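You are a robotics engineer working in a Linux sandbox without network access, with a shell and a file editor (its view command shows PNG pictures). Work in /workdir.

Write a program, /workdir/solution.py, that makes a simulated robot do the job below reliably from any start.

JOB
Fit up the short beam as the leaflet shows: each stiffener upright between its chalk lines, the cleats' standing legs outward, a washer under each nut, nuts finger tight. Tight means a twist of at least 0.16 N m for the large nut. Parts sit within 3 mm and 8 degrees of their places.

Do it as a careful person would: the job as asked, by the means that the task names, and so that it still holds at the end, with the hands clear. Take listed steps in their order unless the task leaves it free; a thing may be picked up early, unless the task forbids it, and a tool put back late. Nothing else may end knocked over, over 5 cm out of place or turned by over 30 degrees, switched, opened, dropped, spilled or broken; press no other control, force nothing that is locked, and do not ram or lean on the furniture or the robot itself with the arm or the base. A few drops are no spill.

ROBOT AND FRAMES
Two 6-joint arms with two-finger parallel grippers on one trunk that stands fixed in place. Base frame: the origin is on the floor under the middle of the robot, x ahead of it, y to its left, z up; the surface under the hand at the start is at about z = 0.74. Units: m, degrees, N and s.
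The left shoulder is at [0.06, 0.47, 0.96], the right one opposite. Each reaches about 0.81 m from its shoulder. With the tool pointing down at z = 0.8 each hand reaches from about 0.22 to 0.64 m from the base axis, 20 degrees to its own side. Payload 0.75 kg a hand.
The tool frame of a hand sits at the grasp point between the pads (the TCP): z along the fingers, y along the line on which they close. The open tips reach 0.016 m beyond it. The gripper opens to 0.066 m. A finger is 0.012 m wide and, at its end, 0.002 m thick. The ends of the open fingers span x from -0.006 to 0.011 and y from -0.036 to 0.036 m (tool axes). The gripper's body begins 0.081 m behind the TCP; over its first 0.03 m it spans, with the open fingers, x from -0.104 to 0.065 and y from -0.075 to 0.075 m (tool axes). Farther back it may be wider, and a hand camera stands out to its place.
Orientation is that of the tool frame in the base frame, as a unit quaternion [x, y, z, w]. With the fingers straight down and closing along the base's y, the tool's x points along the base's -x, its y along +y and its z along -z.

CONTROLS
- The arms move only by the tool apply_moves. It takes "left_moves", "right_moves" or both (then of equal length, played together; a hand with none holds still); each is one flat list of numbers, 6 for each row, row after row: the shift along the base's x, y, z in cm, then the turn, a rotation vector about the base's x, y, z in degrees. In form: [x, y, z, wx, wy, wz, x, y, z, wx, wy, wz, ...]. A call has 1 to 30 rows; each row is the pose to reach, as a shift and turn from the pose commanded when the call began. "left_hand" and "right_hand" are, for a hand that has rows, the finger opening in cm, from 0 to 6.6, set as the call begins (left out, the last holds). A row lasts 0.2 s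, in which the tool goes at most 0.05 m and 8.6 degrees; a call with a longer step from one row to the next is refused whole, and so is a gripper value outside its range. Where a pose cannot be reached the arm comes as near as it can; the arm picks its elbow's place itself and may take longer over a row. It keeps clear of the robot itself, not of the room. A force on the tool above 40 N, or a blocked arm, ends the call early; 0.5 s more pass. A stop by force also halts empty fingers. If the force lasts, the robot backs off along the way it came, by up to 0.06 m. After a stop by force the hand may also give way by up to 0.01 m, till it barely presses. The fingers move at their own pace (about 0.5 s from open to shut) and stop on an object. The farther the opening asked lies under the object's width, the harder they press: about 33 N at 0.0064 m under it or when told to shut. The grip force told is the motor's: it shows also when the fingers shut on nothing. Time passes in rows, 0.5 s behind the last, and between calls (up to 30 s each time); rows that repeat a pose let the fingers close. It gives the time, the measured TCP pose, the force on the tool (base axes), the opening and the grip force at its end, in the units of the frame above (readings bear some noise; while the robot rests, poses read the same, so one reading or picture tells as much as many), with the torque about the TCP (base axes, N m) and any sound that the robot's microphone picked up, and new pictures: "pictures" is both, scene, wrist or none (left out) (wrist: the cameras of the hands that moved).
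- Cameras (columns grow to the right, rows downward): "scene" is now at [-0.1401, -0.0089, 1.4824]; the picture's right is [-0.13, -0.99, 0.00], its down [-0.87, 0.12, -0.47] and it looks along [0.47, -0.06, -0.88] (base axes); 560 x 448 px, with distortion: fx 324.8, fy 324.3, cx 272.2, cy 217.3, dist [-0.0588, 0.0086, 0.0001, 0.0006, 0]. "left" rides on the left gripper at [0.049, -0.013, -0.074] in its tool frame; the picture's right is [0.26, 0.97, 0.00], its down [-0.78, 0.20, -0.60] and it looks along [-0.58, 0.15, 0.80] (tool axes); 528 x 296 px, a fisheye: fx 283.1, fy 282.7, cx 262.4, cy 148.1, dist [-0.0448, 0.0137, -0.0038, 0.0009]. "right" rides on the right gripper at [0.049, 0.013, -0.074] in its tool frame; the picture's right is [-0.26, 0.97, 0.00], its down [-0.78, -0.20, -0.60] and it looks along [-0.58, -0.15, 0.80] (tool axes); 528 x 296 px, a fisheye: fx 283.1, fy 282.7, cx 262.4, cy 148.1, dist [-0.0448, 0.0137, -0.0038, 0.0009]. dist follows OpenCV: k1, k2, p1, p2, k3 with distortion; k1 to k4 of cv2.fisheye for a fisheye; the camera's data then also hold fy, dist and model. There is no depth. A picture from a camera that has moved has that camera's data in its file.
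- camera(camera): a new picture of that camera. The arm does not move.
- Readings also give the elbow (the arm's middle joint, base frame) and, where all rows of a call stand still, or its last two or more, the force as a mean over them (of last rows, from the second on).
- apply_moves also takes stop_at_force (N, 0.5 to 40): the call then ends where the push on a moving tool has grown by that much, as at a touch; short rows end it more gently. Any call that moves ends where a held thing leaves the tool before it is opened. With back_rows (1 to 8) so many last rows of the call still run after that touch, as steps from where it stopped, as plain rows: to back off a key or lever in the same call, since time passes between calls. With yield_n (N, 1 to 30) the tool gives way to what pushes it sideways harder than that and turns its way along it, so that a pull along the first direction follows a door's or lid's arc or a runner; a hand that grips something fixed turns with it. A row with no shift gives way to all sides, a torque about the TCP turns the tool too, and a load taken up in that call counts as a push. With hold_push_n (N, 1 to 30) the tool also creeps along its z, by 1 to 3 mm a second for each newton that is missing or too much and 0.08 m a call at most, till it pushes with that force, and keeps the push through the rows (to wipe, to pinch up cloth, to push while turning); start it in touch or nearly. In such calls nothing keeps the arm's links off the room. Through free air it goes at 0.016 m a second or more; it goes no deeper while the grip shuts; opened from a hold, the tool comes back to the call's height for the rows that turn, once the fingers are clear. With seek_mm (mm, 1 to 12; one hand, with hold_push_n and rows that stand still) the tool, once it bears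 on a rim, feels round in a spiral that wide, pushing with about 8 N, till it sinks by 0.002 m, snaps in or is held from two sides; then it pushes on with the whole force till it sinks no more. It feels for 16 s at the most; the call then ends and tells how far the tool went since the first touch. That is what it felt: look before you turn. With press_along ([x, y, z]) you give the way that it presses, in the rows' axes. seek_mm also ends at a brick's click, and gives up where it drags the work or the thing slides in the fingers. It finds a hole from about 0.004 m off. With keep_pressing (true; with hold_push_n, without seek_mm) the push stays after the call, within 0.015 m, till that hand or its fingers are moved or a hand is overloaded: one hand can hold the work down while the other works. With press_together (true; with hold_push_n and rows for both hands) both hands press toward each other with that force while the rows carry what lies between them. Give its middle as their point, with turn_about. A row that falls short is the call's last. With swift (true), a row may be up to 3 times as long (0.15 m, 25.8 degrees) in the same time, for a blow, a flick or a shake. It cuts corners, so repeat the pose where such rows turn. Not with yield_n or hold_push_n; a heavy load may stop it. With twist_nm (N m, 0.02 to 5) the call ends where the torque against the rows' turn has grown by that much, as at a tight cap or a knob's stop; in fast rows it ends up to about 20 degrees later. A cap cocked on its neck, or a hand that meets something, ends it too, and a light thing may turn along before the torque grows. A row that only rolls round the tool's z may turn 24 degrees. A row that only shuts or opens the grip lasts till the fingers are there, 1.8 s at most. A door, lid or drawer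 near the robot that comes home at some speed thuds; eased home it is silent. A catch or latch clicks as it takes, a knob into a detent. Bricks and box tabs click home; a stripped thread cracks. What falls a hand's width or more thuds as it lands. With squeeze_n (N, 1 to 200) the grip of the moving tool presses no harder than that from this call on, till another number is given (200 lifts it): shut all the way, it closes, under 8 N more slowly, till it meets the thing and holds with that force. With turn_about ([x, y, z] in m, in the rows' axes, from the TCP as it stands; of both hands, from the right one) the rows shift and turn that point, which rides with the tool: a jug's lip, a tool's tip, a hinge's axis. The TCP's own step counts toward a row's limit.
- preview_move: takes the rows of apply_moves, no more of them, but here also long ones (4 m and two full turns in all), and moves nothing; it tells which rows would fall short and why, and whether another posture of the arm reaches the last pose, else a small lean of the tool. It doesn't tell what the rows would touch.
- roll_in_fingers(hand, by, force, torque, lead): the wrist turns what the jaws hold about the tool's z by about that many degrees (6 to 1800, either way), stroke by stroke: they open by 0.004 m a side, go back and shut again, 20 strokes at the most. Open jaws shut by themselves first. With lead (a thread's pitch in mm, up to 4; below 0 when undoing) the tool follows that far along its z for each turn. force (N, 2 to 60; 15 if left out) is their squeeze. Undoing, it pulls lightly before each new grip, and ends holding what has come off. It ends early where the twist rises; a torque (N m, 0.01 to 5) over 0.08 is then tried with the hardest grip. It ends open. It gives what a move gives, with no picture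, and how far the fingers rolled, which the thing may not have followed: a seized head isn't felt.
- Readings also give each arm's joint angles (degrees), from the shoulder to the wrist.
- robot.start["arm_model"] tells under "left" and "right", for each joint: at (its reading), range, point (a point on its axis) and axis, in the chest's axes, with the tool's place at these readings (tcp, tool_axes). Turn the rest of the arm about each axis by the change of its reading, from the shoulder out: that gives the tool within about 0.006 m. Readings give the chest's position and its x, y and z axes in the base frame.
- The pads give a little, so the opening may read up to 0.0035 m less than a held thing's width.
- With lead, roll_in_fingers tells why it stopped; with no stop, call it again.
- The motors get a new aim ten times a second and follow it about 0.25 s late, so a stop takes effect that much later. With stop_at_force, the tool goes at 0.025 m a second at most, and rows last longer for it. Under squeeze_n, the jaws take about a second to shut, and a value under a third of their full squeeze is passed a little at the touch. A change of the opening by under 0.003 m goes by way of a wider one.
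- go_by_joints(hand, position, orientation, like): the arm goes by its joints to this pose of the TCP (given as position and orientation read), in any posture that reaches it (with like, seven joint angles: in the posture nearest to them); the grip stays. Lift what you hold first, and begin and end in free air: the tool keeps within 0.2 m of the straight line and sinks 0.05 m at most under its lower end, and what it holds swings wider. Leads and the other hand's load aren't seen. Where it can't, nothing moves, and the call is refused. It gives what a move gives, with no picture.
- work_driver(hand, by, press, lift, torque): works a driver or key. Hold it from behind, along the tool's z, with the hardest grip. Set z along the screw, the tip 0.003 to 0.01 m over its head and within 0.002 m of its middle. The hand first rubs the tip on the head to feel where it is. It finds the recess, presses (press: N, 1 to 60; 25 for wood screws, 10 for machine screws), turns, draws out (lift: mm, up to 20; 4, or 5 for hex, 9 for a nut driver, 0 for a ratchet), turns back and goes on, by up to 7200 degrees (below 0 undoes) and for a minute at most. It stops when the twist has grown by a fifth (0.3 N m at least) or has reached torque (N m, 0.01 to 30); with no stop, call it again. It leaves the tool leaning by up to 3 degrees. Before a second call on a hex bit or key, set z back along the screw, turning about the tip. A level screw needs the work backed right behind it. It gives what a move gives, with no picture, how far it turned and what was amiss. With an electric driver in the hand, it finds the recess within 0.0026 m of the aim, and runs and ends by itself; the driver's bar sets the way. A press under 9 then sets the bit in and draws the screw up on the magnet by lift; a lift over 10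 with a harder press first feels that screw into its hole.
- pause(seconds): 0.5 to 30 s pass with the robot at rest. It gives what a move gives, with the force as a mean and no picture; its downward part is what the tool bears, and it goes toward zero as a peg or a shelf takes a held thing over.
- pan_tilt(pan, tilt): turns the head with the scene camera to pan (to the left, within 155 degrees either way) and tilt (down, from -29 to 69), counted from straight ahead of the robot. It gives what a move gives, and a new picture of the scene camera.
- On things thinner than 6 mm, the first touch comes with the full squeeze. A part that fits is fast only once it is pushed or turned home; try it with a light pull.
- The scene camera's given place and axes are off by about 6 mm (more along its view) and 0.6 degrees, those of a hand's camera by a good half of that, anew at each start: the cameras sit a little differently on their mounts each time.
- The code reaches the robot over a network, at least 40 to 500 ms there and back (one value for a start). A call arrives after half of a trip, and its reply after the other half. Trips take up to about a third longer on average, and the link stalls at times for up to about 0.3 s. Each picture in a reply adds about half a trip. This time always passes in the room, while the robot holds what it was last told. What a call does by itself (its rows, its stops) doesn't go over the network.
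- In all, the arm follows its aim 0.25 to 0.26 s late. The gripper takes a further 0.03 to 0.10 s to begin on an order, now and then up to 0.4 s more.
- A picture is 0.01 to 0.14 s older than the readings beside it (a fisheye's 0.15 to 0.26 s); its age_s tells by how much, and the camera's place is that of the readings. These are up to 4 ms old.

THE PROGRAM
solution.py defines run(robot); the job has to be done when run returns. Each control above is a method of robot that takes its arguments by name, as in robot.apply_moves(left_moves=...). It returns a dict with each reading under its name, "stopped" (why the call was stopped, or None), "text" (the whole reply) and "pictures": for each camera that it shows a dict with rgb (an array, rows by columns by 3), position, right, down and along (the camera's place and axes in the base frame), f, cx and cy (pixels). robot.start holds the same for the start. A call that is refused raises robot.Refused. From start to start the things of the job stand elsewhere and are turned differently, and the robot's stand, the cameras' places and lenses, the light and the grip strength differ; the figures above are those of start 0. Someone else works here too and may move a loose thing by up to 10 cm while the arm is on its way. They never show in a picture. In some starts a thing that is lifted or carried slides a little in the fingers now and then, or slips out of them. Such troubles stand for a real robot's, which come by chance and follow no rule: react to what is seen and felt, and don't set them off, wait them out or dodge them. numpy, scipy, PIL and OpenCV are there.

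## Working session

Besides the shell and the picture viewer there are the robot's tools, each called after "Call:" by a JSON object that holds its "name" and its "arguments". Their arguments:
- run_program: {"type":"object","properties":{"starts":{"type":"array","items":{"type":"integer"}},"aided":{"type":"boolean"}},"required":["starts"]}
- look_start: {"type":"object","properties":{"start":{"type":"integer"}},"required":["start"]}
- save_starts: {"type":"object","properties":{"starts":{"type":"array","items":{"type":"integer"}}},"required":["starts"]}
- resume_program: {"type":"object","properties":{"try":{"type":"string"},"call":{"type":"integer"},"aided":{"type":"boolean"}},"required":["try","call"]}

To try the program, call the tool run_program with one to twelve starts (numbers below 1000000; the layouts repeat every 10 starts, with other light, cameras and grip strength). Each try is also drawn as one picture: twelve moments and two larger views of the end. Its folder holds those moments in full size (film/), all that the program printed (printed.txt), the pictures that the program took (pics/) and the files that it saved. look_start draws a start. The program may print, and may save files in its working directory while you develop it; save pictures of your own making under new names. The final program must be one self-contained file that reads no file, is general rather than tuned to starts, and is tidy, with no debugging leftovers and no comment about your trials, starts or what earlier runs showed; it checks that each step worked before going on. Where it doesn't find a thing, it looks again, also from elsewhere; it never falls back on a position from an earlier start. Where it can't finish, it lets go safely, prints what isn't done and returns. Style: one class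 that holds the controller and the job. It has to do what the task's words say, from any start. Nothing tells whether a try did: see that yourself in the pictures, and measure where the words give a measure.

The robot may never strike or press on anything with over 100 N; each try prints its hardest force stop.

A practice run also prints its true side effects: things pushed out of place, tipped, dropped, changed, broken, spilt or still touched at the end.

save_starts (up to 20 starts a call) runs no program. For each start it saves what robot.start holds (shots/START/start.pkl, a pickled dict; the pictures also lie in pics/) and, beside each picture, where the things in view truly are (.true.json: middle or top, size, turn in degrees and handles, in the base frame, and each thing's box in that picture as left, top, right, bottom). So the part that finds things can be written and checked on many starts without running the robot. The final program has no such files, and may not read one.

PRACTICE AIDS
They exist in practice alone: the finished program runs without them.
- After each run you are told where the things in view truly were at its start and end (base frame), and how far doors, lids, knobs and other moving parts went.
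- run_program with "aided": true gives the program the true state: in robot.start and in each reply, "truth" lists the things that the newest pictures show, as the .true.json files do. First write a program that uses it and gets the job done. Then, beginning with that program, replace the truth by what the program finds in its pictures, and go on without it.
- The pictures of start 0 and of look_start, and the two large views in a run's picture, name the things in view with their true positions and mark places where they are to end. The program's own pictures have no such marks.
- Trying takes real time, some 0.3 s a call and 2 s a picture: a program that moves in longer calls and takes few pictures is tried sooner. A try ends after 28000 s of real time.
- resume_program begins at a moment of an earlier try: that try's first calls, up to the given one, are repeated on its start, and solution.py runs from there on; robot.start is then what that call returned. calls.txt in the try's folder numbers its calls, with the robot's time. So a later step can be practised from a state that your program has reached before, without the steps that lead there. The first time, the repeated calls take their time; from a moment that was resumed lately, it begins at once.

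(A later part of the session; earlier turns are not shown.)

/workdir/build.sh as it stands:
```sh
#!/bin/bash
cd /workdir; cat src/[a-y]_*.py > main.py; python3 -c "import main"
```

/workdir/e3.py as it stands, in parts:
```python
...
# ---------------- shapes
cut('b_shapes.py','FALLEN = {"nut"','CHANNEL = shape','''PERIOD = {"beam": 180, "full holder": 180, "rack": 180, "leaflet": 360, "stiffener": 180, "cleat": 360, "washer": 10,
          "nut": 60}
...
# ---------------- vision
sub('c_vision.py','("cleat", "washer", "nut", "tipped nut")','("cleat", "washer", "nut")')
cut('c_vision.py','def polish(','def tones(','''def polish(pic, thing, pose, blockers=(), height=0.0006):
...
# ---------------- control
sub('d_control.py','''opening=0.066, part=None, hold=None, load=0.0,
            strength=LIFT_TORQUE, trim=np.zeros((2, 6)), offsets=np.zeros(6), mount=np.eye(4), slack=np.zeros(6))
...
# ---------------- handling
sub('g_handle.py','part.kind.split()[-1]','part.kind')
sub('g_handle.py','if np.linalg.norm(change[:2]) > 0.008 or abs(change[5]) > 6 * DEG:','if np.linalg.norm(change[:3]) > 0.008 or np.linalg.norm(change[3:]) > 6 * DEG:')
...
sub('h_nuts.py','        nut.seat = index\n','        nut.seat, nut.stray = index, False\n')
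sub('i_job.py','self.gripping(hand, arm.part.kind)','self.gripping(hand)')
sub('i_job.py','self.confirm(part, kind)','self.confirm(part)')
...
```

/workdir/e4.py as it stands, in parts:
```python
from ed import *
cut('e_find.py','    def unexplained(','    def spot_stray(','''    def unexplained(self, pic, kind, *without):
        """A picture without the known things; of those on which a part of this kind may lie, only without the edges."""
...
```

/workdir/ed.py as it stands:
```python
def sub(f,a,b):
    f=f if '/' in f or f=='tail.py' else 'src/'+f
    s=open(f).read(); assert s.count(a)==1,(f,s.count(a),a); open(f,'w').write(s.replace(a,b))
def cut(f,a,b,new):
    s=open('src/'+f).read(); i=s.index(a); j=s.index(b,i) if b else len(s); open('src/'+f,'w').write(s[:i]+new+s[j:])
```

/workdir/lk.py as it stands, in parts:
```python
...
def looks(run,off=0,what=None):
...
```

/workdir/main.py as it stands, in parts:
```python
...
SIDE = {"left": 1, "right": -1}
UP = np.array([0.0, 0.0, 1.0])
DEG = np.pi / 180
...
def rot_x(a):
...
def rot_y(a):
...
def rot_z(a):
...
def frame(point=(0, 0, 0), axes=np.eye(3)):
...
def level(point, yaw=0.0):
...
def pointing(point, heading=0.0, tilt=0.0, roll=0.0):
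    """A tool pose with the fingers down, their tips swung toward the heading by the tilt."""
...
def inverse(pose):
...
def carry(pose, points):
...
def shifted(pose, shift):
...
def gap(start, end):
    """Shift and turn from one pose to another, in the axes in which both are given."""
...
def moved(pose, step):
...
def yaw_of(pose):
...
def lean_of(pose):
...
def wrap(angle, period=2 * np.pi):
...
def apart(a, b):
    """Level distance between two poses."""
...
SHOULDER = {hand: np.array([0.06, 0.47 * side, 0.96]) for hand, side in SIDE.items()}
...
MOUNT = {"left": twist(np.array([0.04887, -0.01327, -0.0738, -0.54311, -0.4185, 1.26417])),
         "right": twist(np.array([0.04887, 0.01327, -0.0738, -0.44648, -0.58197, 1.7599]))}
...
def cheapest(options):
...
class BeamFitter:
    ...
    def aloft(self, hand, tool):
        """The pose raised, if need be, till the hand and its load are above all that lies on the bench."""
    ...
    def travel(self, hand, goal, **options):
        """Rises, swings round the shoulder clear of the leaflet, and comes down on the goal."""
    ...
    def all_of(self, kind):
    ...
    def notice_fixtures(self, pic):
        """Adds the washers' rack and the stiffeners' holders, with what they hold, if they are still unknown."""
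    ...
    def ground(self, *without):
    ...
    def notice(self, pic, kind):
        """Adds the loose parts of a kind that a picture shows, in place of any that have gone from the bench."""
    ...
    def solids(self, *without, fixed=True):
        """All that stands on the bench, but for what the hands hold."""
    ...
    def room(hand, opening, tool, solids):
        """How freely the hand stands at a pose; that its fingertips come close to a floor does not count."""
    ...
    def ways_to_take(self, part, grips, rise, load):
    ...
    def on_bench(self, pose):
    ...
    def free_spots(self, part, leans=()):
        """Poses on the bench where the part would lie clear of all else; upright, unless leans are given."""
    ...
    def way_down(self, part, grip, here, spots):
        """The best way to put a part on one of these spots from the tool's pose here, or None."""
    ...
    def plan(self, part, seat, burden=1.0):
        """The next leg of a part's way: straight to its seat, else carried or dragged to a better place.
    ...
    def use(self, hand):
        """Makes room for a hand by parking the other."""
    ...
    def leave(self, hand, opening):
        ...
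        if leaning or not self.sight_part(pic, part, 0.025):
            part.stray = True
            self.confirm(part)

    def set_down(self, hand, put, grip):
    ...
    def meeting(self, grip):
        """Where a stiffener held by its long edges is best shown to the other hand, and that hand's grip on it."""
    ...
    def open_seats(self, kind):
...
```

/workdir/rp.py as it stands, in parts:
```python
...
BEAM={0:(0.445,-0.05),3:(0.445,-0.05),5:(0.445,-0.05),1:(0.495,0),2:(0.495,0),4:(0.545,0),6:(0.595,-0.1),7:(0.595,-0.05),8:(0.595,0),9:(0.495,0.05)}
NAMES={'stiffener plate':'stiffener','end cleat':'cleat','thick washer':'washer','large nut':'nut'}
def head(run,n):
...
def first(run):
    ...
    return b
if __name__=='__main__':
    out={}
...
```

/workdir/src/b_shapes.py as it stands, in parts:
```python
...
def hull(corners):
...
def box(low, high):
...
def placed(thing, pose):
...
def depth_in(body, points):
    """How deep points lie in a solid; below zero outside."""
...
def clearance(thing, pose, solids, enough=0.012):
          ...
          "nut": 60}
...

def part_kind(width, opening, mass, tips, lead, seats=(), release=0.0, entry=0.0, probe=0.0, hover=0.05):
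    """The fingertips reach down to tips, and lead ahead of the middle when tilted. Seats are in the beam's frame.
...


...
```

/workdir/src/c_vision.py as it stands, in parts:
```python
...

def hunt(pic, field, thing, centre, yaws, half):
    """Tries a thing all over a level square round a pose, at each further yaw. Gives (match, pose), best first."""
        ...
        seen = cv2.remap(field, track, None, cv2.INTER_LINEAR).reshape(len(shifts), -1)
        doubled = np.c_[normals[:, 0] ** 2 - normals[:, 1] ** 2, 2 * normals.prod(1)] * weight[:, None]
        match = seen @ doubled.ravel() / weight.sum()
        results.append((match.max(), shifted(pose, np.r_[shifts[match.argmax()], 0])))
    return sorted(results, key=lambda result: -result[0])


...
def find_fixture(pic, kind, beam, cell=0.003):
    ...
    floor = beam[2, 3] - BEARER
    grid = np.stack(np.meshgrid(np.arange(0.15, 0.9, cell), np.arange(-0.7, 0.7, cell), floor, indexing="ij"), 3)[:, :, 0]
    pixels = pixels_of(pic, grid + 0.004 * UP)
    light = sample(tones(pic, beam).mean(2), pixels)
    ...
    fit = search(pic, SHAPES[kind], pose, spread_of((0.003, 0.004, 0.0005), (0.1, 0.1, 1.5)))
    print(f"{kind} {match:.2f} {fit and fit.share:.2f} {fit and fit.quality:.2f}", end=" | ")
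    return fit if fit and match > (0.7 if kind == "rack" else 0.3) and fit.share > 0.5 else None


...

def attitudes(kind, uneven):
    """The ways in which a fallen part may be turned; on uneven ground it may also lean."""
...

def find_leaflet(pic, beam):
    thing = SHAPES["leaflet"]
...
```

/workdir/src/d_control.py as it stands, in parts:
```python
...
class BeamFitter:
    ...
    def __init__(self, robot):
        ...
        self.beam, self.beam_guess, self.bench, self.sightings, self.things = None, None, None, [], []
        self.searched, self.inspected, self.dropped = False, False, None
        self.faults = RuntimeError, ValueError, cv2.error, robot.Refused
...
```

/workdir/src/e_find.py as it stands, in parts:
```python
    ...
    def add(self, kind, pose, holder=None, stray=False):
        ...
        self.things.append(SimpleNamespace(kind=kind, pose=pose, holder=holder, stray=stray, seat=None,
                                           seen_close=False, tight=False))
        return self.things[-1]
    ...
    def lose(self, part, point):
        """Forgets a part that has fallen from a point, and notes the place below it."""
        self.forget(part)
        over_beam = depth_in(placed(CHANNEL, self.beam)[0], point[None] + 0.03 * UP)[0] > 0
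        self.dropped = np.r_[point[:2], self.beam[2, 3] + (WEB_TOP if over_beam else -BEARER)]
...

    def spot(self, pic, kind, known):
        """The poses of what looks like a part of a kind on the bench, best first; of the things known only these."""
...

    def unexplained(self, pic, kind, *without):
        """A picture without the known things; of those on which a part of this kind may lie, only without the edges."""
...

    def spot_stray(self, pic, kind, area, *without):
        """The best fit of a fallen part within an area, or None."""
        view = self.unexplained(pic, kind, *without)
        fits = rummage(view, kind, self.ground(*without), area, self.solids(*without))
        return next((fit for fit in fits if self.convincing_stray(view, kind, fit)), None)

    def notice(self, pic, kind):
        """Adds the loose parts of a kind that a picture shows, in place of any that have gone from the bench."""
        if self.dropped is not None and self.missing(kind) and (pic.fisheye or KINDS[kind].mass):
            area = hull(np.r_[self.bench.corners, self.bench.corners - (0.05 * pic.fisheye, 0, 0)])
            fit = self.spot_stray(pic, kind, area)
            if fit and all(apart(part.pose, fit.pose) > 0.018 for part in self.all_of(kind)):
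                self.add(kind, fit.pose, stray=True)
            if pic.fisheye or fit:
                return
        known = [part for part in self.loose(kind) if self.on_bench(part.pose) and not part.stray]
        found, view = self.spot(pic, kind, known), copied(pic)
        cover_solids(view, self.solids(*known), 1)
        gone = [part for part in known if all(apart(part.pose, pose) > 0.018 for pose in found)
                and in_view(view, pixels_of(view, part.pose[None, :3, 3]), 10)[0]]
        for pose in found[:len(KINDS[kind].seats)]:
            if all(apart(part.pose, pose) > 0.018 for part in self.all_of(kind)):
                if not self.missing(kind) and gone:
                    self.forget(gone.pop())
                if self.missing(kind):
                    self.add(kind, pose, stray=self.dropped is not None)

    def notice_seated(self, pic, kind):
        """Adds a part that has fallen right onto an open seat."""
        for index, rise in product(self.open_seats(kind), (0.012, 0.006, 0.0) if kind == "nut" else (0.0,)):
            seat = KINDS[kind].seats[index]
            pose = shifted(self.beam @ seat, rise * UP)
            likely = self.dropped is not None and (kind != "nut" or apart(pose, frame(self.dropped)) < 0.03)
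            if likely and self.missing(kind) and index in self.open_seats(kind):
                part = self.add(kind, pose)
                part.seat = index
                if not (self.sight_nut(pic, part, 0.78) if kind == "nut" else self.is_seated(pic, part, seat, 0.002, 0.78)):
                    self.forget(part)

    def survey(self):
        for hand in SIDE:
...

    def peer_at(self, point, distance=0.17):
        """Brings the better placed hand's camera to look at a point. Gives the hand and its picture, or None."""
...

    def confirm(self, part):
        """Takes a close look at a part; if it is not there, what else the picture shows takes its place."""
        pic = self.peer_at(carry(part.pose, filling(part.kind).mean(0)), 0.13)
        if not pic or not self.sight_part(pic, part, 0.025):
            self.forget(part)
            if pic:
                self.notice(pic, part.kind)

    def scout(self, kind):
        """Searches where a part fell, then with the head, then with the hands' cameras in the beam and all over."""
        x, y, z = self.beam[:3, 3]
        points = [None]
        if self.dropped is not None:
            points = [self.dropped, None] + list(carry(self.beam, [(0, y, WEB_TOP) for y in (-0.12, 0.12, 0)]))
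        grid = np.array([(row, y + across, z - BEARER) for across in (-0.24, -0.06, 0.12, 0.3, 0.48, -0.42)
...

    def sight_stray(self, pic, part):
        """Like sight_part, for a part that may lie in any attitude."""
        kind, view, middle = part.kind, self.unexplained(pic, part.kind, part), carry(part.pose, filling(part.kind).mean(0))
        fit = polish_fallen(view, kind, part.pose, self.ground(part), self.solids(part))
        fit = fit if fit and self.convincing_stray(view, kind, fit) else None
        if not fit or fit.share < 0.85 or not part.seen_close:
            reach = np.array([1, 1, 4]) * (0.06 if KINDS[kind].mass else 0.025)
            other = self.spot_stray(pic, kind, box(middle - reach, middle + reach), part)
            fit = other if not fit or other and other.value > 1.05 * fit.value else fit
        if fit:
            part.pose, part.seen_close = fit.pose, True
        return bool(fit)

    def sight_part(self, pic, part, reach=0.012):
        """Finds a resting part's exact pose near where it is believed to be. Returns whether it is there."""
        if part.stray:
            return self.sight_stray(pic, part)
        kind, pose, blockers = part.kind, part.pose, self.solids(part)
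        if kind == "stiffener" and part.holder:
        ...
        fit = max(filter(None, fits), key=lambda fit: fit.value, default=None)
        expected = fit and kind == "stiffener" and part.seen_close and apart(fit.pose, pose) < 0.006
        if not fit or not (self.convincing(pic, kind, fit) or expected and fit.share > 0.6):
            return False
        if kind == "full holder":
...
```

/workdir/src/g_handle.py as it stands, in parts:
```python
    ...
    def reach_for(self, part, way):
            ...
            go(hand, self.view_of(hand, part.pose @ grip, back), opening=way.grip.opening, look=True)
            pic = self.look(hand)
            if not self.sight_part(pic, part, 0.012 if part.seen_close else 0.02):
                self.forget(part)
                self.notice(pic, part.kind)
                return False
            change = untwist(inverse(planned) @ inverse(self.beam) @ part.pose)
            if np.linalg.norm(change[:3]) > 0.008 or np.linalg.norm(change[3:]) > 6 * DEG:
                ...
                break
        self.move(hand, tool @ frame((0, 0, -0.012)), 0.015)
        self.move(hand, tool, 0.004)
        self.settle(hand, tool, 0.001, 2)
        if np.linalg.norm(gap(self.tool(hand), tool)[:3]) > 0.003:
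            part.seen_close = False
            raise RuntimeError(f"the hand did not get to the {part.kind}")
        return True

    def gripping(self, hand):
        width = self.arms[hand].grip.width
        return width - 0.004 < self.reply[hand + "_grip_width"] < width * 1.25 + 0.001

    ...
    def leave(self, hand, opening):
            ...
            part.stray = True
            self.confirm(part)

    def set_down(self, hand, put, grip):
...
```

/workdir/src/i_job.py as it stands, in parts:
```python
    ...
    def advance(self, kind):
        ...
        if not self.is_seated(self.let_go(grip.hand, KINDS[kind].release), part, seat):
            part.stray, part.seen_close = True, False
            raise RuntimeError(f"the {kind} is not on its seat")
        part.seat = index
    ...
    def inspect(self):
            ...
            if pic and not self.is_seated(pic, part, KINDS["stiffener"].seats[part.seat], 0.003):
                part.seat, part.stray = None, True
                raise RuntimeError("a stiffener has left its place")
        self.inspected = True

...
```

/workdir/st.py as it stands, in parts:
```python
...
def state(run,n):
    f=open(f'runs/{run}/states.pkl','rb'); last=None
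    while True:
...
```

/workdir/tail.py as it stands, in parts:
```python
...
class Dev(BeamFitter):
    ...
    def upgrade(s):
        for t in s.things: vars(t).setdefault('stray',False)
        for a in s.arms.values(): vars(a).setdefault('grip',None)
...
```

```bash
cd /workdir; python3 - <<'E'
from ed import *
sub('c_vision.py','''    print(f"{kind} {match:.2f} {fit and fit.share:.2f} {fit and fit.quality:.2f}", end=" | ")
    return fit if fit and match > (0.7 if kind == "rack" else 0.3) and fit.share > 0.5 else None
''','''    return fit if fit and fit.share > 0.55 and (match > 0.55 if kind == "rack" else 0.13 < match < 0.62) else None
''')
sub('c_vision.py','''    grid = np.stack(np.meshgrid(np.arange(0.15, 0.9, cell), np.arange(-0.7, 0.7, cell), floor, indexing="ij"), 3)[:, :, 0]
''','''    grid = np.dstack(np.broadcast_arrays(np.arange(0.15, 0.9, cell)[:, None], np.arange(-0.7, 0.7, cell), floor))
''')
cut('c_vision.py','def attitudes(','def find_leaflet','''def is_propped(ground, kind, pose):
    """Whether a part can rest askew like this: on more than an even floor, with its weight between its supports."""
    points = carry(grounded(ground, kind, pose), filling(kind))
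    nearby = cv2.dilate(ground, np.ones((5, 5)))[tuple(cells_of(points).T)]
    touching = points[:, 2] < nearby + 0.004
    supports = cv2.convexHull(points[touching, :2].astype(np.float32))
    return np.ptp(nearby[touching]) > 0.002 and cv2.pointPolygonTest(supports, points[:, :2].mean(0), True) > -0.003


def attitudes(kind, leaning):
    """The ways in which a fallen part may be turned, lying evenly or else leaning."""
    leans = [(a, b) for a, b in product((0, 17, -17, 34, -34), repeat=2) if 0 < abs(a) + abs(b) < 40]
    for index, rest in enumerate(RESTS[kind]):
        span = 180 if kind == "nut" and index else PERIOD[kind]
        for (a, b), yaw in product(leans if leaning else [(0, 0)], np.arange(0, span, 15 - 5 * (kind == "stiffener"))):
            yield rot_z(yaw * DEG) @ rot_x(a * DEG) @ rot_y(b * DEG) @ rest


def hunt_fallen(pic, field, kind, ground, centre, half, leaning):
    """Like hunt, for a part that has fallen on the ground about a point, in any attitude."""
    thing, middle, distance = SHAPES[kind], filling(kind).mean(0), np.linalg.norm(centre - pic.pose[:3, 3])
    step = max(1.3 * distance / pic.focal[0], half / 11)
    blur = 0.55 * step * pic.focal[0] / distance
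    field = cv2.GaussianBlur(field, (0, 0), blur) * np.hypot(blur, 1)
    shifts, results = np.array(list(product(np.arange(-(half // step), half // step + 1) * step, repeat=2))), []
    for axes in attitudes(kind, leaning):
        pose = frame(centre - axes @ middle, axes)
        moves = np.c_[shifts, lifts_to_ground(ground, kind, pose, shifts)]
        moves = moves[moves[:, 2] > moves[:, 2].min() + 0.001] if leaning else moves
        if len(moves):
            edges = facing_edges(thing, (inverse(pose) @ pic.pose)[:3, 3])
            edges = edges[::len(edges) // 60 + 1]
            _, normals, weight, _ = linearise(pic, pose, edges)
            track = pixels_of(pic, carry(pose, edges[:, :3]) + moves[:, None]).astype(np.float32)
            seen = cv2.remap(field, track, None, cv2.INTER_LINEAR).reshape(len(moves), -1)
            match = seen @ doubled(normals, weight)
            results.append((match.max(), shifted(pose, moves[match.argmax()])))
    return results


def polish_fallen(pic, kind, pose, ground, blockers):
    """Refines a fallen part's pose: lying evenly in one of its rests, or askew if that can be and fits far better."""
    thing, middle = SHAPES[kind], frame(filling(kind).mean(0))
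    askew, fits = search(pic, thing, pose, spread_of(0.0035, 7), blockers, tries=3), []
    for start in (pose, askew.pose) if askew else ():
        up = start[:3, :3] @ RESTS[kind][rest_of(kind, start)][2]
        if up[2] > 0.85:
            evened = moved(start @ middle, np.r_[0, 0, 0, np.cross(up, UP) / np.sinc(np.arccos(min(up[2], 1)) / np.pi)])
            flips = [np.eye(3), rot_x(np.pi)][:1 + (kind == "stiffener" and rest_of(kind, start) > 0)]
            fits += [polish(pic, thing, grounded(ground, kind, evened @ frame(axes=flip) @ inverse(middle)), blockers)
                     for flip in flips]
    even = max(filter(None, fits), key=lambda fit: fit.value, default=None)
    if askew and (not even or askew.value > even.value + 0.08 * askew.size):
        height = (askew.pose - grounded(ground, kind, askew.pose))[2, 3]
        if abs(height) < 0.012 and is_propped(ground, kind, askew.pose):
            return askew
    return even


def rummage(pic, kind, ground, area, blockers, leaning):
    """Fits of a fallen part within an area (a solid), wherever the picture has unexplained edges; best first."""
    field, size = edge_field(pic), np.ptp(SHAPES[kind].edges[:, :2])
    pixels, floor = np.argwhere(np.linalg.norm(field, axis=2) > 0.5)[:, ::-1], ground.min()
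    half, places, found = np.clip(size / 2.3, 0.014, 0.05), [], []
    for height in (floor, floor + BEARER + WEB_TOP) if len(pixels) else ():
        points = points_at(pic, pixels, height + size / 8)
        points = points[(depth_in(area, points) > 0) & (np.abs(ground[tuple(cells_of(points).T)] - height) < 0.04)]
        for cell, count in zip(*np.unique(np.rint(points[:, :2] / (1.4 * half)), axis=0, return_counts=True)):
            centre = np.r_[cell * 1.4 * half, height + size / 8]
            places.append((count * np.linalg.norm(centre - pic.pose[:3, 3]) / (half * pic.focal[0]), centre))
    for density, centre in sorted(places, key=lambda place: -place[0])[:int(0.02 / half ** 2)]:
        if density > 0.6:
            found += hunt_fallen(pic, field, kind, ground, centre, half, leaning)
    starts = []
    for _, pose in sorted(found, key=lambda result: -result[0]):
        if len(starts) < 20 and sum(apart(pose, other) < size / 4 for other in starts) < size / 0.014:
            starts.append(pose)
    fits = (polish_fallen(pic, kind, pose, ground, blockers) for pose in starts)
    return sorted(filter(None, fits), key=lambda fit: -fit.value)


''')
sub('c_vision.py','''        doubled = np.c_[normals[:, 0] ** 2 - normals[:, 1] ** 2, 2 * normals.prod(1)] * weight[:, None]
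        match = seen @ doubled.ravel() / weight.sum()
''','''        match = seen @ doubled(normals, weight)
''')
sub('c_vision.py','''def hunt(pic, field''','''def doubled(normals, weight):
    """What the edge field at these samples is multiplied with for their mean match."""
    return (np.c_[normals[:, 0] ** 2 - normals[:, 1] ** 2, 2 * normals.prod(1)] * weight[:, None]).ravel() / weight.sum()


def hunt(pic, field''')
E
./build.sh; cat > t24.py <<'E'
from rp import *
F=pickle.load(open('first.pkl','rb'))
W={'rack':(-175,105),'holder':(-145,345)}
for r,(b,pic) in F.items():
    t=time.process_time(); b.notice_fixtures(pic)
    for kind in ("nut","cleat"): b.notice(pic,kind)
    e=[np.abs(np.abs((inverse(b.beam)@t.pose)[:2,3]*1000)-np.abs(W[t.kind])).max() for t in b.things if t.kind in W]
    d=[min(np.linalg.norm(np.array(x['centre'][:2])-(p.pose[:3,3]-b.off)[:2]) for x in b.truth if NAMES.get(x['name'])==p.kind)*1000 for p in b.things if p.kind in('nut','cleat')] if b.truth else [0]
    print(r[9:],len(e),f"{max(e):.0f}",len(b.all_of('nut')),len(b.all_of('cleat')),f"{max(d):.0f}",f"{time.process_time()-t:.0f}s",end=' | ')
E
OMP_NUM_THREADS=1 python3 t24.py
```

```text
33 3 2 4 2 5 9s | 30 3 1 4 2 2 10s | 36 3 2 4 2 4 7s | 37 3 1 3 2 6 7s | 41 3 1 4 2 2 7s | 44 3 1 4 2 6 7s | 40 3 4 3 2 4 7s | 42 3 1 4 2 4 8s | 43 3 3 4 2 3 7s | 45 3 1 2 2 3 7s | 46 3 2 4 2 4 7s | 47 3 1 4 2 5 7s | 49 3 1 4 2 8 7s | 107 3 6 4 2 18 7s | 117 3 9 3 2 14 6s | 127 3 1 4 2 216 8s | 137 3 8 3 1 10 9s | 147 3 2 4 2 11 7s | 157 3 1 3 2 3 7s | 167 3 2 3 2 8 9s | 177 3 2 4 2 9 7s | 200 3 2 4 2 3 6s | 201 3 1 4 2 3 6s | 202 3 2 4 2 4 6s | 203 3 1 4 2 8 6s | 204 3 1 4 2 7 7s | 205 3 2 3 2 7 6s | 206 3 2 4 2 4 9s | 207 3 1 4 2 3 9s | 208 3 1 3 2 10 8s | 209 3 2 4 2 3 7s | 210 3 2 4 2 5 7s | 211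 3 1 4 2 4 8s | 48 3 2 3 2 11 9s | 50 3 1 3 2 3 10s | 51 3 1 4 2 5 7s | 54 3 1 4 2 4 8s | 55 3 2 3 2 2 7s | 56 3 3 4 2 5 7s | 57 3 1 3 2 7 9s | 58 3 1 4 2 7 9s | 59 3 1 4 2 3 9s | 
```

```bash
cd /workdir; python3 - <<'E'
from ed import *
sub('e_find.py','''seen_close=False, tight=False))''','''seen_close=False, confirmed=False, tight=False))''')
sub('d_control.py','''self.searched, self.inspected, self.dropped = False, False, None''','''self.searched, self.inspected, self.dropped, self.refuted = False, False, None, []''')
cut('e_find.py','    def spot(self','    def unexplained','''    def search_area(self, pic):
        """The room over the bench; a hand's camera also sees the strip that the robot hides from its head."""
        return hull(np.r_[self.bench.corners, self.bench.corners - (0.05 * pic.fisheye, 0, 0)])

    def is_new(self, kind, pose):
        """Whether a place is neither that of a known part nor one where a close look has just found none."""
        others = self.all_of(kind) + [part for part in self.refuted if part.kind == kind]
        return all(np.linalg.norm(middle_of(kind, part.pose) - middle_of(kind, pose)) > 0.018 for part in others)

    def spot(self, pic, kind, known):
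        """The poses of what looks like a part of a kind on the bench, best first; of the things known only these."""
        pic, area, found = copied(pic), self.search_area(pic), []
        cover_solids(pic, self.solids(*known, fixed=False))
        cover_solids(pic, placed(SHAPES["beam"], self.beam), 1)
        keep_to(pic, area)
        for fit in scan(pic, kind, self.beam, area):
            others = [body for pose in found for body in placed(SHAPES[kind], shifted(pose, -0.002 * UP))]
            if self.convincing(pic, kind, fit) and clearance(SHAPES[kind], fit.pose, others) > -0.001:
                found.append(level((*fit.pose[:2, 3], self.beam[2, 3] - BEARER), yaw_of(fit.pose)))
        return found

''')
cut('e_find.py','    def spot_stray','    def survey','''    def spot_stray(self, pic, kind, area, *without):
        """The best fit of a fallen part within an area, or None. Known parts that it may be are given."""
        view, ground, found = self.unexplained(pic, kind, *without), self.ground(*without), []
        for leaning in (False, True):
            if not leaning or pic.fisheye and KINDS[kind].mass and (without or not found):
                found += [fit for fit in rummage(view, kind, ground, area, self.solids(*without), leaning)
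                          if self.convincing_stray(view, kind, fit) and (without or self.is_new(kind, fit.pose))]
        return max(found, key=lambda fit: fit.value, default=None)

    def notice(self, pic, kind):
        """Adds the loose parts of a kind that a picture shows, in place of any that have gone from the bench."""
        strays_only = kind in ("stiffener", "washer")
        if (strays_only or self.dropped is not None) and self.missing(kind) and (pic.fisheye or KINDS[kind].mass):
            if fit := self.spot_stray(pic, kind, self.search_area(pic)):
                self.add(kind, fit.pose, stray=True)
                return
        if strays_only:
            return
        known = [part for part in self.loose(kind) if self.on_bench(part.pose) and not part.stray]
        found, view = self.spot(pic, kind, known), copied(pic)
        cover_solids(view, self.solids(*known), 1)
        gone = [part for part in known if all(apart(part.pose, pose) > 0.018 for pose in found)
                and in_view(view, pixels_of(view, part.pose[None, :3, 3]), 10)[0]]
        for pose in found[:len(KINDS[kind].seats)]:
            if self.is_new(kind, pose):
                if not self.missing(kind) and gone:
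                    self.forget(gone.pop())
                if self.missing(kind):
                    self.add(kind, pose, stray=self.dropped is not None)

    def notice_seated(self, pic, kind):
        """Adds a part that has fallen right onto its studs."""
        for index, rise in product(self.open_seats(kind), (0.012, 0.006, 0.0) if kind == "nut" else (0.0,)):
            seat = KINDS[kind].seats[index]
            pose = shifted(self.beam @ seat, rise * UP)
            likely = self.dropped is not None and (kind != "nut" or apart(pose, frame(self.dropped)) < 0.03)
            if likely and kind != "stiffener" and self.missing(kind) and index in self.open_seats(kind):
                part = self.add(kind, pose)
                part.seat = index
                if kind == "nut" and not self.sight_nut(pic, part, 0.78):
                    self.forget(part)
                elif kind != "nut" and not self.is_seated(pic, part, seat, share=0.78):
                    self.forget(part)

''')
cut('e_find.py','    def confirm','    def scout','''    def confirm(self, part):
        """Takes a close look at a part; if it is not there, what else the picture shows takes its place."""
        pic = None
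        for distance in (0.13, 0.19)[:1 + bool(part.holder or part.seen_close)]:
            part.seen_close, pic = False, self.peer_at(middle_of(part.kind, part.pose), distance) or pic
            if pic and self.sight_part(pic, part, 0.025):
                part.confirmed = True
                return
        self.forget(part)
        self.refuted.append(part)
        if pic:
            self.notice(pic, part.kind)

''')
sub('e_find.py','''        points = [None]
''','''        points, self.refuted = [None], []
''')
cut('e_find.py','    def sight_stray','    def sight_part','''    def sight_stray(self, pic, part):
        """Like sight_part, for a part that may lie in any attitude."""
        kind, view, middle = part.kind, self.unexplained(pic, part.kind, part), middle_of(part.kind, part.pose)
        fit = polish_fallen(view, kind, part.pose, self.ground(part), self.solids(part))
        expected = fit and fit.share > 0.62 and np.linalg.norm(middle_of(kind, fit.pose) - middle) < 0.006
        if not (expected and part.seen_close):
            reach = np.array([1, 1, 4]) * (0.06 if KINDS[kind].mass else 0.025)
            fits = [fit and self.convincing_stray(view, kind, fit) and fit,
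                    self.spot_stray(pic, kind, box(middle - reach, middle + reach), part)]
            fit = max(filter(None, fits), key=lambda fit: fit.value, default=None)
        if fit:
            part.pose, part.seen_close = fit.pose, True
        return bool(fit)

''')
sub('e_find.py','''        expected = fit and kind == "stiffener" and part.seen_close and apart(fit.pose, pose) < 0.006
        if not fit or not (self.convincing(pic, kind, fit) or expected and fit.share > 0.6):
''','''        expected = fit and part.kind == "stiffener" and apart(fit.pose, pose) < 0.006 and fit.share > 0.62
        if not fit or not (self.convincing(pic, kind, fit) or expected):
''')
sub('b_shapes.py','''def part_kind(''','''def middle_of(kind, pose):
    return carry(pose, filling(kind).mean(0))


def part_kind(''')
sub('g_handle.py','''            pic = self.look(hand)
            if not self.sight_part(pic, part, 0.012 if part.seen_close else 0.02):
                self.forget(part)
                self.notice(pic, part.kind)
                return False
''','''            if not self.sight_part(self.look(hand), part, 0.012 if part.seen_close else 0.02) and not part.confirmed:
                self.confirm(part)
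                return False
''')
sub('g_handle.py','''        self.move(hand, tool @ frame((0, 0, -0.012)), 0.015)
''','''        part.confirmed = False
        self.move(hand, tool @ frame((0, 0, -0.012)), 0.015)
''')
sub('g_handle.py','''        return width - 0.004 < self''','''        return min(width - 0.004, width * 0.8) < self''')
sub('g_handle.py','''            self.forget(part)
            raise RuntimeError(f"the fingers missed the {part.kind}")''','''            self.relax(hand, grip.opening)
            self.confirm(part)
            raise RuntimeError(f"the fingers missed the {part.kind}")''')
sub('g_handle.py','''            part.seen_close = False
            self.confirm(part)
            raise RuntimeError(f"no hand''','''            self.confirm(part)
            raise RuntimeError(f"no hand''')
sub('./st.py',"vars(t).setdefault('stray',False)","vars(t).setdefault('stray',False); vars(t).setdefault('confirmed',False)\n    vars(b).setdefault('refuted',[])")
sub('tail.py',"vars(t).setdefault('stray',False)","vars(t).setdefault('stray',False); vars(t).setdefault('confirmed',False)\n        vars(s).setdefault('refuted',[])")
E
./build.sh; cat > t25.py <<'E'
# replay of recorded stray sightings: t25.py run:call[:fresh] ...
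from lk import *
from st import state
from rp import BEAM,NAMES
import sys,time
for a in sys.argv[1:]:
    run,n,*fresh=a.split(':'); n=int(n); run='024_start'+run
    for d in looks('runs/'+run,0,['see']):
        if d.n!=n: continue
        s=state(run,d.n); s.beam=d.beam; s.things=d.things
        for t in s.things: vars(t).setdefault('confirmed',False)
        part=min(s.loose(d.kind),key=lambda t:apart(t.pose,d.guess)); part.pose=d.guess; part.seen_close=not fresh
        t0=time.process_time(); r=s.sight_part(d.pic,part,0.025)
        off=s.beam[:3,3]-np.r_[BEAM[int(run[9:])%10],0.752]; c=carry(part.pose,(SHAPES[d.kind].points.max(0)+SHAPES[d.kind].points.min(0))/2)-off
        t=min([t for t in d.reply['truth'] if NAMES.get(t['name'])==d.kind],key=lambda t:np.linalg.norm(t['centre']-c))
        print(a,part.stray,r,(c-t['centre'])*1000,f"L{lean_of(part.pose)/DEG:.0f}/{t['tilt']} y{yaw_of(part.pose)/DEG:.0f}/{t['yaw']} {time.process_time()-t0:.0f}s")
E
OMP_NUM_THREADS=1 python3 t25.py 56:28:f 56:29:f 56:31 56:41 46:29:f 46:30 47:29:f 47:30:f 47:32 47:35:f 51:52:f 59:77:f 59:78;  ./sl.sh 024_start58 | tail -22
```

```text
56:28:f False True [-0.1  0.6 -0.1] L0/0 y-90/-91.0 0s
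56:29:f True True [-0.2 -1.2 -0.2] L0/0 y90/-91.0 22s
56:31 True True [-0.5 -0.8 -0.1] L0/0 y-90/-91.0 0s
56:41 True True [-0.4 -0.9 -0.2] L0/0 y89/-91.0 0s
46:29:f True True [27.1 -3.6  4.8] L90/0 y90/-91.0 26s
46:30 True False [10.6 -4.  -6. ] L25/0 y88/-91.0 9s
47:29:f False False [ 1.7 -1.1  0. ] L0/0 y-90/-90.0 0s
47:30:f True True [0.4 0.7 0.2] L0/0 y90/-90.0 12s
47:32 True True [3.2 3.4 0.1] L0/0 y90/-90.0 0s
47:35:f True True [0.  0.4 0.2] L0/0 y90/-90.0 15s
51:52:f True True [ 5.7 -3.1 -0.3] L90/90 y88/-93.0 17s
59:77:f True True [-0.3  0.4 -0.2] L0/0 y98/98.0 33s
59:78 True True [ 0.2  0.  -0. ] L0/0 y98/98.0 0s
82/226s cm [1.8 1.4 8.8] F [-1.8, -2.7, 6.5] [ 9.5 -43.3 49.3] y0
83/227s cm [4.3 6. 4.6] F [-4.0, -4.2, -0.7] [ 8.4 -42.5 52. ] y14 L8
84/229s cm [ 5.3 7. 11. ] F [1.6, 3.0, 6.2] [ 10. -41.3 51.4] y14 L7
86/234s cm [0.7 1.7 6.9] F [-2.8, -5.5, 1.3] [ 7.9 -43. 49.4] y-0
87/235s cm [1.7 2.3 9.2] F [-0.4, -2.2, 5.1] [ 9.2 -42.3 49.7] y0
90/239s seated False [ 9.2 -42.3 49.7] y0 lean0.0 true [0.572, -0.043] z0.792 y-178 t21
PRINT Trouble: the stiffener is not on its seat
90/239s PLAN stiffener [ 9.2 -42.3 49.7] y0 -> 1 seat right c2.6 t46 h0>0 0s
91/242s see False s0.78 q0.75 n60 [ 9.2 -42.3 49.7] y0 moved [0. 0. 0.] true [0.572, -0.043] z0.792 y-178 t21
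91/242s notice stiffener [('stiffener', '[ 72. -158.2 99. ] y46 L102')]
92/268s see False s0.07 q0.02 n47 [ 72. -158.2 99. ] y46 L102 moved [0. 0. 0.] true [0.572, -0.043] z0.792 y-178 t21
92/268s notice stiffener []
PRINT Trouble: no hand can stand a stiffener up
93/296s seated False [ 0. -45. 43.5] y-0 lean0.0 true [0.572, -0.043] z0.792 y-178 t21
93/296s notice stiffener [('stiffener', '[-24.7 -41.5 61.7] y-0 L20')]
94/316s see True s0.92 q0.66 n73 [-24.3 -40.9 60.6] y1 L20 moved [ 0.5 0.6 -1.2] true [0.572, -0.043] z0.792 y-178 t21
95/338s see True s0.92 q0.65 n73 [-24.4 -40.7 60.2] y1 L20 moved [-0.1 0.2 -0.4] true [0.572, -0.043] z0.792 y-178 t21
PRINT Trouble: no way was found to move a stiffener
96/341s see True s0.90 q0.67 n72 [-24.4 -41.1 60.9] y1 L20 moved [-0.1 -0.3 0.6] true [0.572, -0.043] z0.792 y-178 t21
PRINT Trouble: no way was found to move a stiffener
PRINT Not done: 1 x stiffener, 2 x cleat, 4 x washer, 4 x nut
97/346s END {'stiffener': 1, 'cleat': 2, 'washer': 4, 'nut': 4}
```

```bash
cd /workdir; python3 - <<'E'
from ed import *
cut('e_find.py','    def spot_stray','    def notice(self','''    def strays_in(self, view, kind, area, leaning, *without):
        """The convincing fits of a fallen part within an area of an unexplained picture, best first."""
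        fits = rummage(view, kind, self.ground(*without), area, self.solids(*without), leaning)
        return [fit for fit in fits if self.convincing_stray(view, kind, fit)]

''')
sub('e_find.py','''        strays_only = kind in ("stiffener", "washer")
        if (strays_only or self.dropped is not None) and self.missing(kind) and (pic.fisheye or KINDS[kind].mass):
            if fit := self.spot_stray(pic, kind, self.search_area(pic)):
                self.add(kind, fit.pose, stray=True)
                return
        if strays_only:
            return
''','''        strays_only, heavy = kind in ("stiffener", "washer"), KINDS[kind].mass > 0
        if (strays_only or self.dropped is not None) and self.missing(kind) and (pic.fisheye or heavy):
            for leaning in (False, True)[:1 + (pic.fisheye and heavy)]:
                for fit in self.strays_in(self.unexplained(pic, kind), kind, self.search_area(pic), leaning):
                    if self.is_new(kind, fit.pose):
                        self.add(kind, fit.pose, stray=True)
                        return
        if strays_only:
            return
''')
cut('e_find.py','    def peer_at','    def scout','''    def peer_at(self, point, distance=0.17, shun=None):
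        """Brings the better placed hand's camera to look at a point, if need be from aside of the line that is the
        x axis of a pose. Gives its picture, or None."""
        views = []
        for hand, tilt, turn in product(SIDE, (-20, -5, 10, 25, 40), (0, 40, -40, 90, -90)):
            bearing = np.arctan2(*(point - SHOULDER[hand])[1::-1])
            tool = pointing(point, bearing + turn * DEG, tilt * DEG) @ frame((0.3 * distance, 0, -distance))
            for _ in range(3):
                tool = tool @ frame(np.array([0.4, 0, -1]) * (self.aloft(hand, tool) - tool)[2, 3])
            strain = self.strain(hand, tool)
            if strain < 0.9 and self.room(hand, 0.066, tool, self.solids()) > 0.01:
                aside = 1 if shun is None else np.linalg.norm((inverse(shun) @ tool @ MOUNT[hand])[1:3, 3]) / 0.1
                cost = strain + (tilt + 20) / 40 + abs(turn) / 90 + 4 * max(1 - aside, 0)
                views.append(SimpleNamespace(hand=hand, tool=tool, cost=cost))
        if not views:
            return None
        view = cheapest(views)
        self.use(view.hand)
        self.travel(view.hand, view.tool, opening=0.066, look=True)
        return self.look(view.hand)

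    def identify(self, pics, part):
        """Finds how a part lies about its believed place, as all the pictures bear out best. Tells if it is there."""
        kind, middle, solids, options = part.kind, middle_of(part.kind, part.pose), self.solids(part), []
        views = [self.unexplained(pic, kind, part) for pic in pics]
        reach = np.array([1, 1, 4]) * (0.06 if KINDS[kind].mass else 0.025)
        for leaning, view in product((False, True)[:1 + (KINDS[kind].mass > 0)], views):
            if leaning and options and cheapest(options).share > 0.85:
                break
            for fit in self.strays_in(view, kind, box(middle - reach, middle + reach), leaning, part)[:12]:
                checks = [refine(other, SHAPES[kind], fit.pose, spread_of(0.0015, 1), solids) for other in views]
                checks = [check for check in checks if check and check.size > 0.3 * fit.size]
                if (share := min((check.share for check in checks), default=0)) > 0.62:
                    cost = -sum(check.value - 0.3 * check.size for check in checks)
                    options.append(SimpleNamespace(pose=fit.pose, share=share, cost=cost))
        if options:
            part.pose, part.stray, part.seen_close = cheapest(options).pose, True, True
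        return bool(options)

    def confirm(self, part):
        """Looks closely at a part from two sides; if it is not there, what else the pictures show takes its place."""
        pics, shun, part.seen_close = [], None, False
        while len(pics) < 2 and not part.seen_close:
            if not (pic := self.peer_at(middle_of(part.kind, part.pose), 0.14, shun)):
                break
            pics, shun = pics + [pic], frame(pic.pose[:3, 3], part.pose[:3, :3])
            self.sight_part(pic, part, 0.025)
        part.confirmed = part.seen_close or self.identify(pics, part)
        if not part.confirmed:
            self.forget(part)
            self.refuted.append(part)
            for pic in pics[-1:]:
                self.notice(pic, part.kind)

''')
cut('e_find.py','    def sight_stray','    def sight_part','''    def sight_stray(self, pic, part):
        """Like sight_part, for a fallen part whose attitude is known."""
        kind, view = part.kind, self.unexplained(pic, part.kind, part)
        fit = polish_fallen(view, kind, part.pose, self.ground(part), self.solids(part))
        if not fit or fit.share < 0.62 or np.linalg.norm(middle_of(kind, fit.pose) - middle_of(kind, part.pose)) > 0.008:
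            return False
        if np.linalg.norm(gap(part.pose, fit.pose)[3:]) < np.pi / 2:
            part.pose = fit.pose
        return True

''')
sub('e_find.py','''            return self.sight_stray(pic, part)
''','''            return part.seen_close and self.sight_stray(pic, part)
''')
sub('i_job.py','''            part.stray, part.seen_close = True, False
            raise''','''            part.stray = True
            self.confirm(part)
            raise''')
sub('i_job.py','''                part.seat, part.stray = None, True
''','''                part.seat, part.stray = None, True
                self.confirm(part)
''')
E
./build.sh; cat > t26.py <<'E'
# Monte Carlo of landing poses: is there a plan?
from st import *
import time
RUN={0:'020_start40',1:'019_start41',2:'020_start42',3:'020_start43',4:'024_start54',5:'024_start45',6:'019_start46',7:'024_start57',8:'024_start48',9:'020_start49'}
def states(run):
    f=open(f'runs/{run}/states.pkl','rb'); out=[]
    while True:
        try: out.append(pickle.load(f)[0])
        except EOFError: return out
def at_kind(L,kind,k=0):
    run=RUN[L]
    for n in states(run):
        s=state(run,n)
        if next(filter(s.undone,STEPS),None)==kind and len(KINDS[kind].seats)-len(s.open_seats(kind))==k and s.loose(kind):
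            for a in s.arms.values(): a.part=None; a.load=0; a.grip=None
            return s
def land(s,part,seat,rest,rng,sig=0.04):
    kind=part.kind; ground=s.ground(part); home=part.pose[:3,3]
    while True:
        u=np.clip(rng.uniform(-0.4,1.1),0,1); c=home+(seat[:3,3]-home)*u+rng.normal(size=3)*sig
        yaw=yaw_of(part.pose)+u*wrap(yaw_of(seat)-yaw_of(part.pose),np.pi)+rng.normal()*0.4 if kind=='stiffener' else rng.uniform(0,7)
        ax=rot_z(yaw)@RESTS[kind][rest]; pose=grounded(ground,kind,frame(c-ax@filling(kind).mean(0),ax))
        pts=carry(pose,filling(kind)); low=pts[pts[:,2]<pts[:,2].min()+0.0015]; sup=low[ground[tuple(cells_of(low).T)]>low[:,2]-0.002]
        if len(sup)>2 and cv2.pointPolygonTest(cv2.convexHull(sup[:,:2].astype(np.float32)),pts[:,:2].mean(0),True)>0 and clearance(SHAPES[kind],shifted(pose,0.001*UP),s.solids(part))>-0.0005 and depth_in(s.bench,pts.mean(0)[None]+0.05*UP)[0]>0: return pose
if __name__=='__main__':
  kind,rest,N=sys.argv[1],int(sys.argv[2]),int(sys.argv[3]); rng=np.random.default_rng(1)
  for L in map(int,sys.argv[4]):
    for k in (0,1):
        s=at_kind(L,kind,k)
        if not s: print(L,k,'nostate'); continue
        idx=s.open_seats(kind)[0]; seat=s.beam@KINDS[kind].seats[idx]; part=min(s.loose(kind),key=lambda p:apart(p.pose,seat)); home=part.pose; out=[]; t=time.process_time()
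        for i in range(N):
            part.pose=home; part.pose=land(s,part,seat,rest,rng); part.holder=None; part.stray=True; rel=np.rint((middle_of(kind,part.pose)-s.beam[:3,3])*1000).astype(int)
            if rest:
                grips,leans=rescue_grips(kind,rest); takes=s.ways_to_take(part,grips,0.03,0.0); r='T'
                if takes:
                    spots=s.free_spots(part,leans) if leans else []; r='P'
                    if any(s.way_down(part,t.grip,t.tool,spots) if leans else s.meeting(t.grip) for t in takes[:12]): r='ok'
            else: l=s.plan(part,seat) or KINDS[kind].mass and s.plan(part,seat,0); r='ok' if l else 'N'
            out.append(r if r=='ok' else f"{r}{rel}y{yaw_of(part.pose)/DEG:.0f}".replace('  ',' '))
        print(L,k,f"{out.count('ok')}/{N}",*[o for o in out if o!='ok'],f"{(time.process_time()-t)/N:.0f}s",flush=True)
E
ls runs | grep -E "^0(19|20)"| tr '\n' ' '; export OMP_NUM_THREADS=1; (timeout 500 python3 t26.py stiffener 1 6 01468 > a.txt 2>&1 &); timeout 500 python3 t26.py cleat 1 4 01478; cat a.txt
```

```text
019_start41 019_start44 020_start40 020_start42 020_start43 020_start45 020_start46 020_start47 020_start48 020_start49 0 0 3/4 T[-19 228 11]y105 2s
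0 1 3/4 T[ -53 -234  11]y-69 1s
1 0 4/4 2s
1 1 4/4 2s
4 0 4/4 2s
4 1 4/4 2s
7 0 3/4 T[140 258 11]y28 2s
7 1 3/4 T[ 167 -436  11]y-168 1s
8 0 4/4 2s
8 1 4/4 2s
0 0 6/6 0s
0 1 4/6 T[-193 -324  -8]y-101 T[-190 -341  -8]y-90 0s
1 0 6/6 0s
1 1 5/6 T[ -99 -376  -8]y-88 0s
4 0 6/6 0s
4 1 4/6 P[-39 10 86]y-169 T[ -56 -250  -8]y-173 0s
Traceback (most recent call last):
  File "/workdir/t26.py", line 29, in <module>
    s=at_kind(L,kind,k)
  File "/workdir/t26.py", line 12, in at_kind
    for n in states(run):
             ~~~~~~^^^^^
  File "/workdir/t26.py", line 6, in states
    f=open(f'runs/{run}/states.pkl','rb'); out=[]
FileNotFoundError: [Errno 2] No such file or directory: 'runs/019_start46/states.pkl'
```

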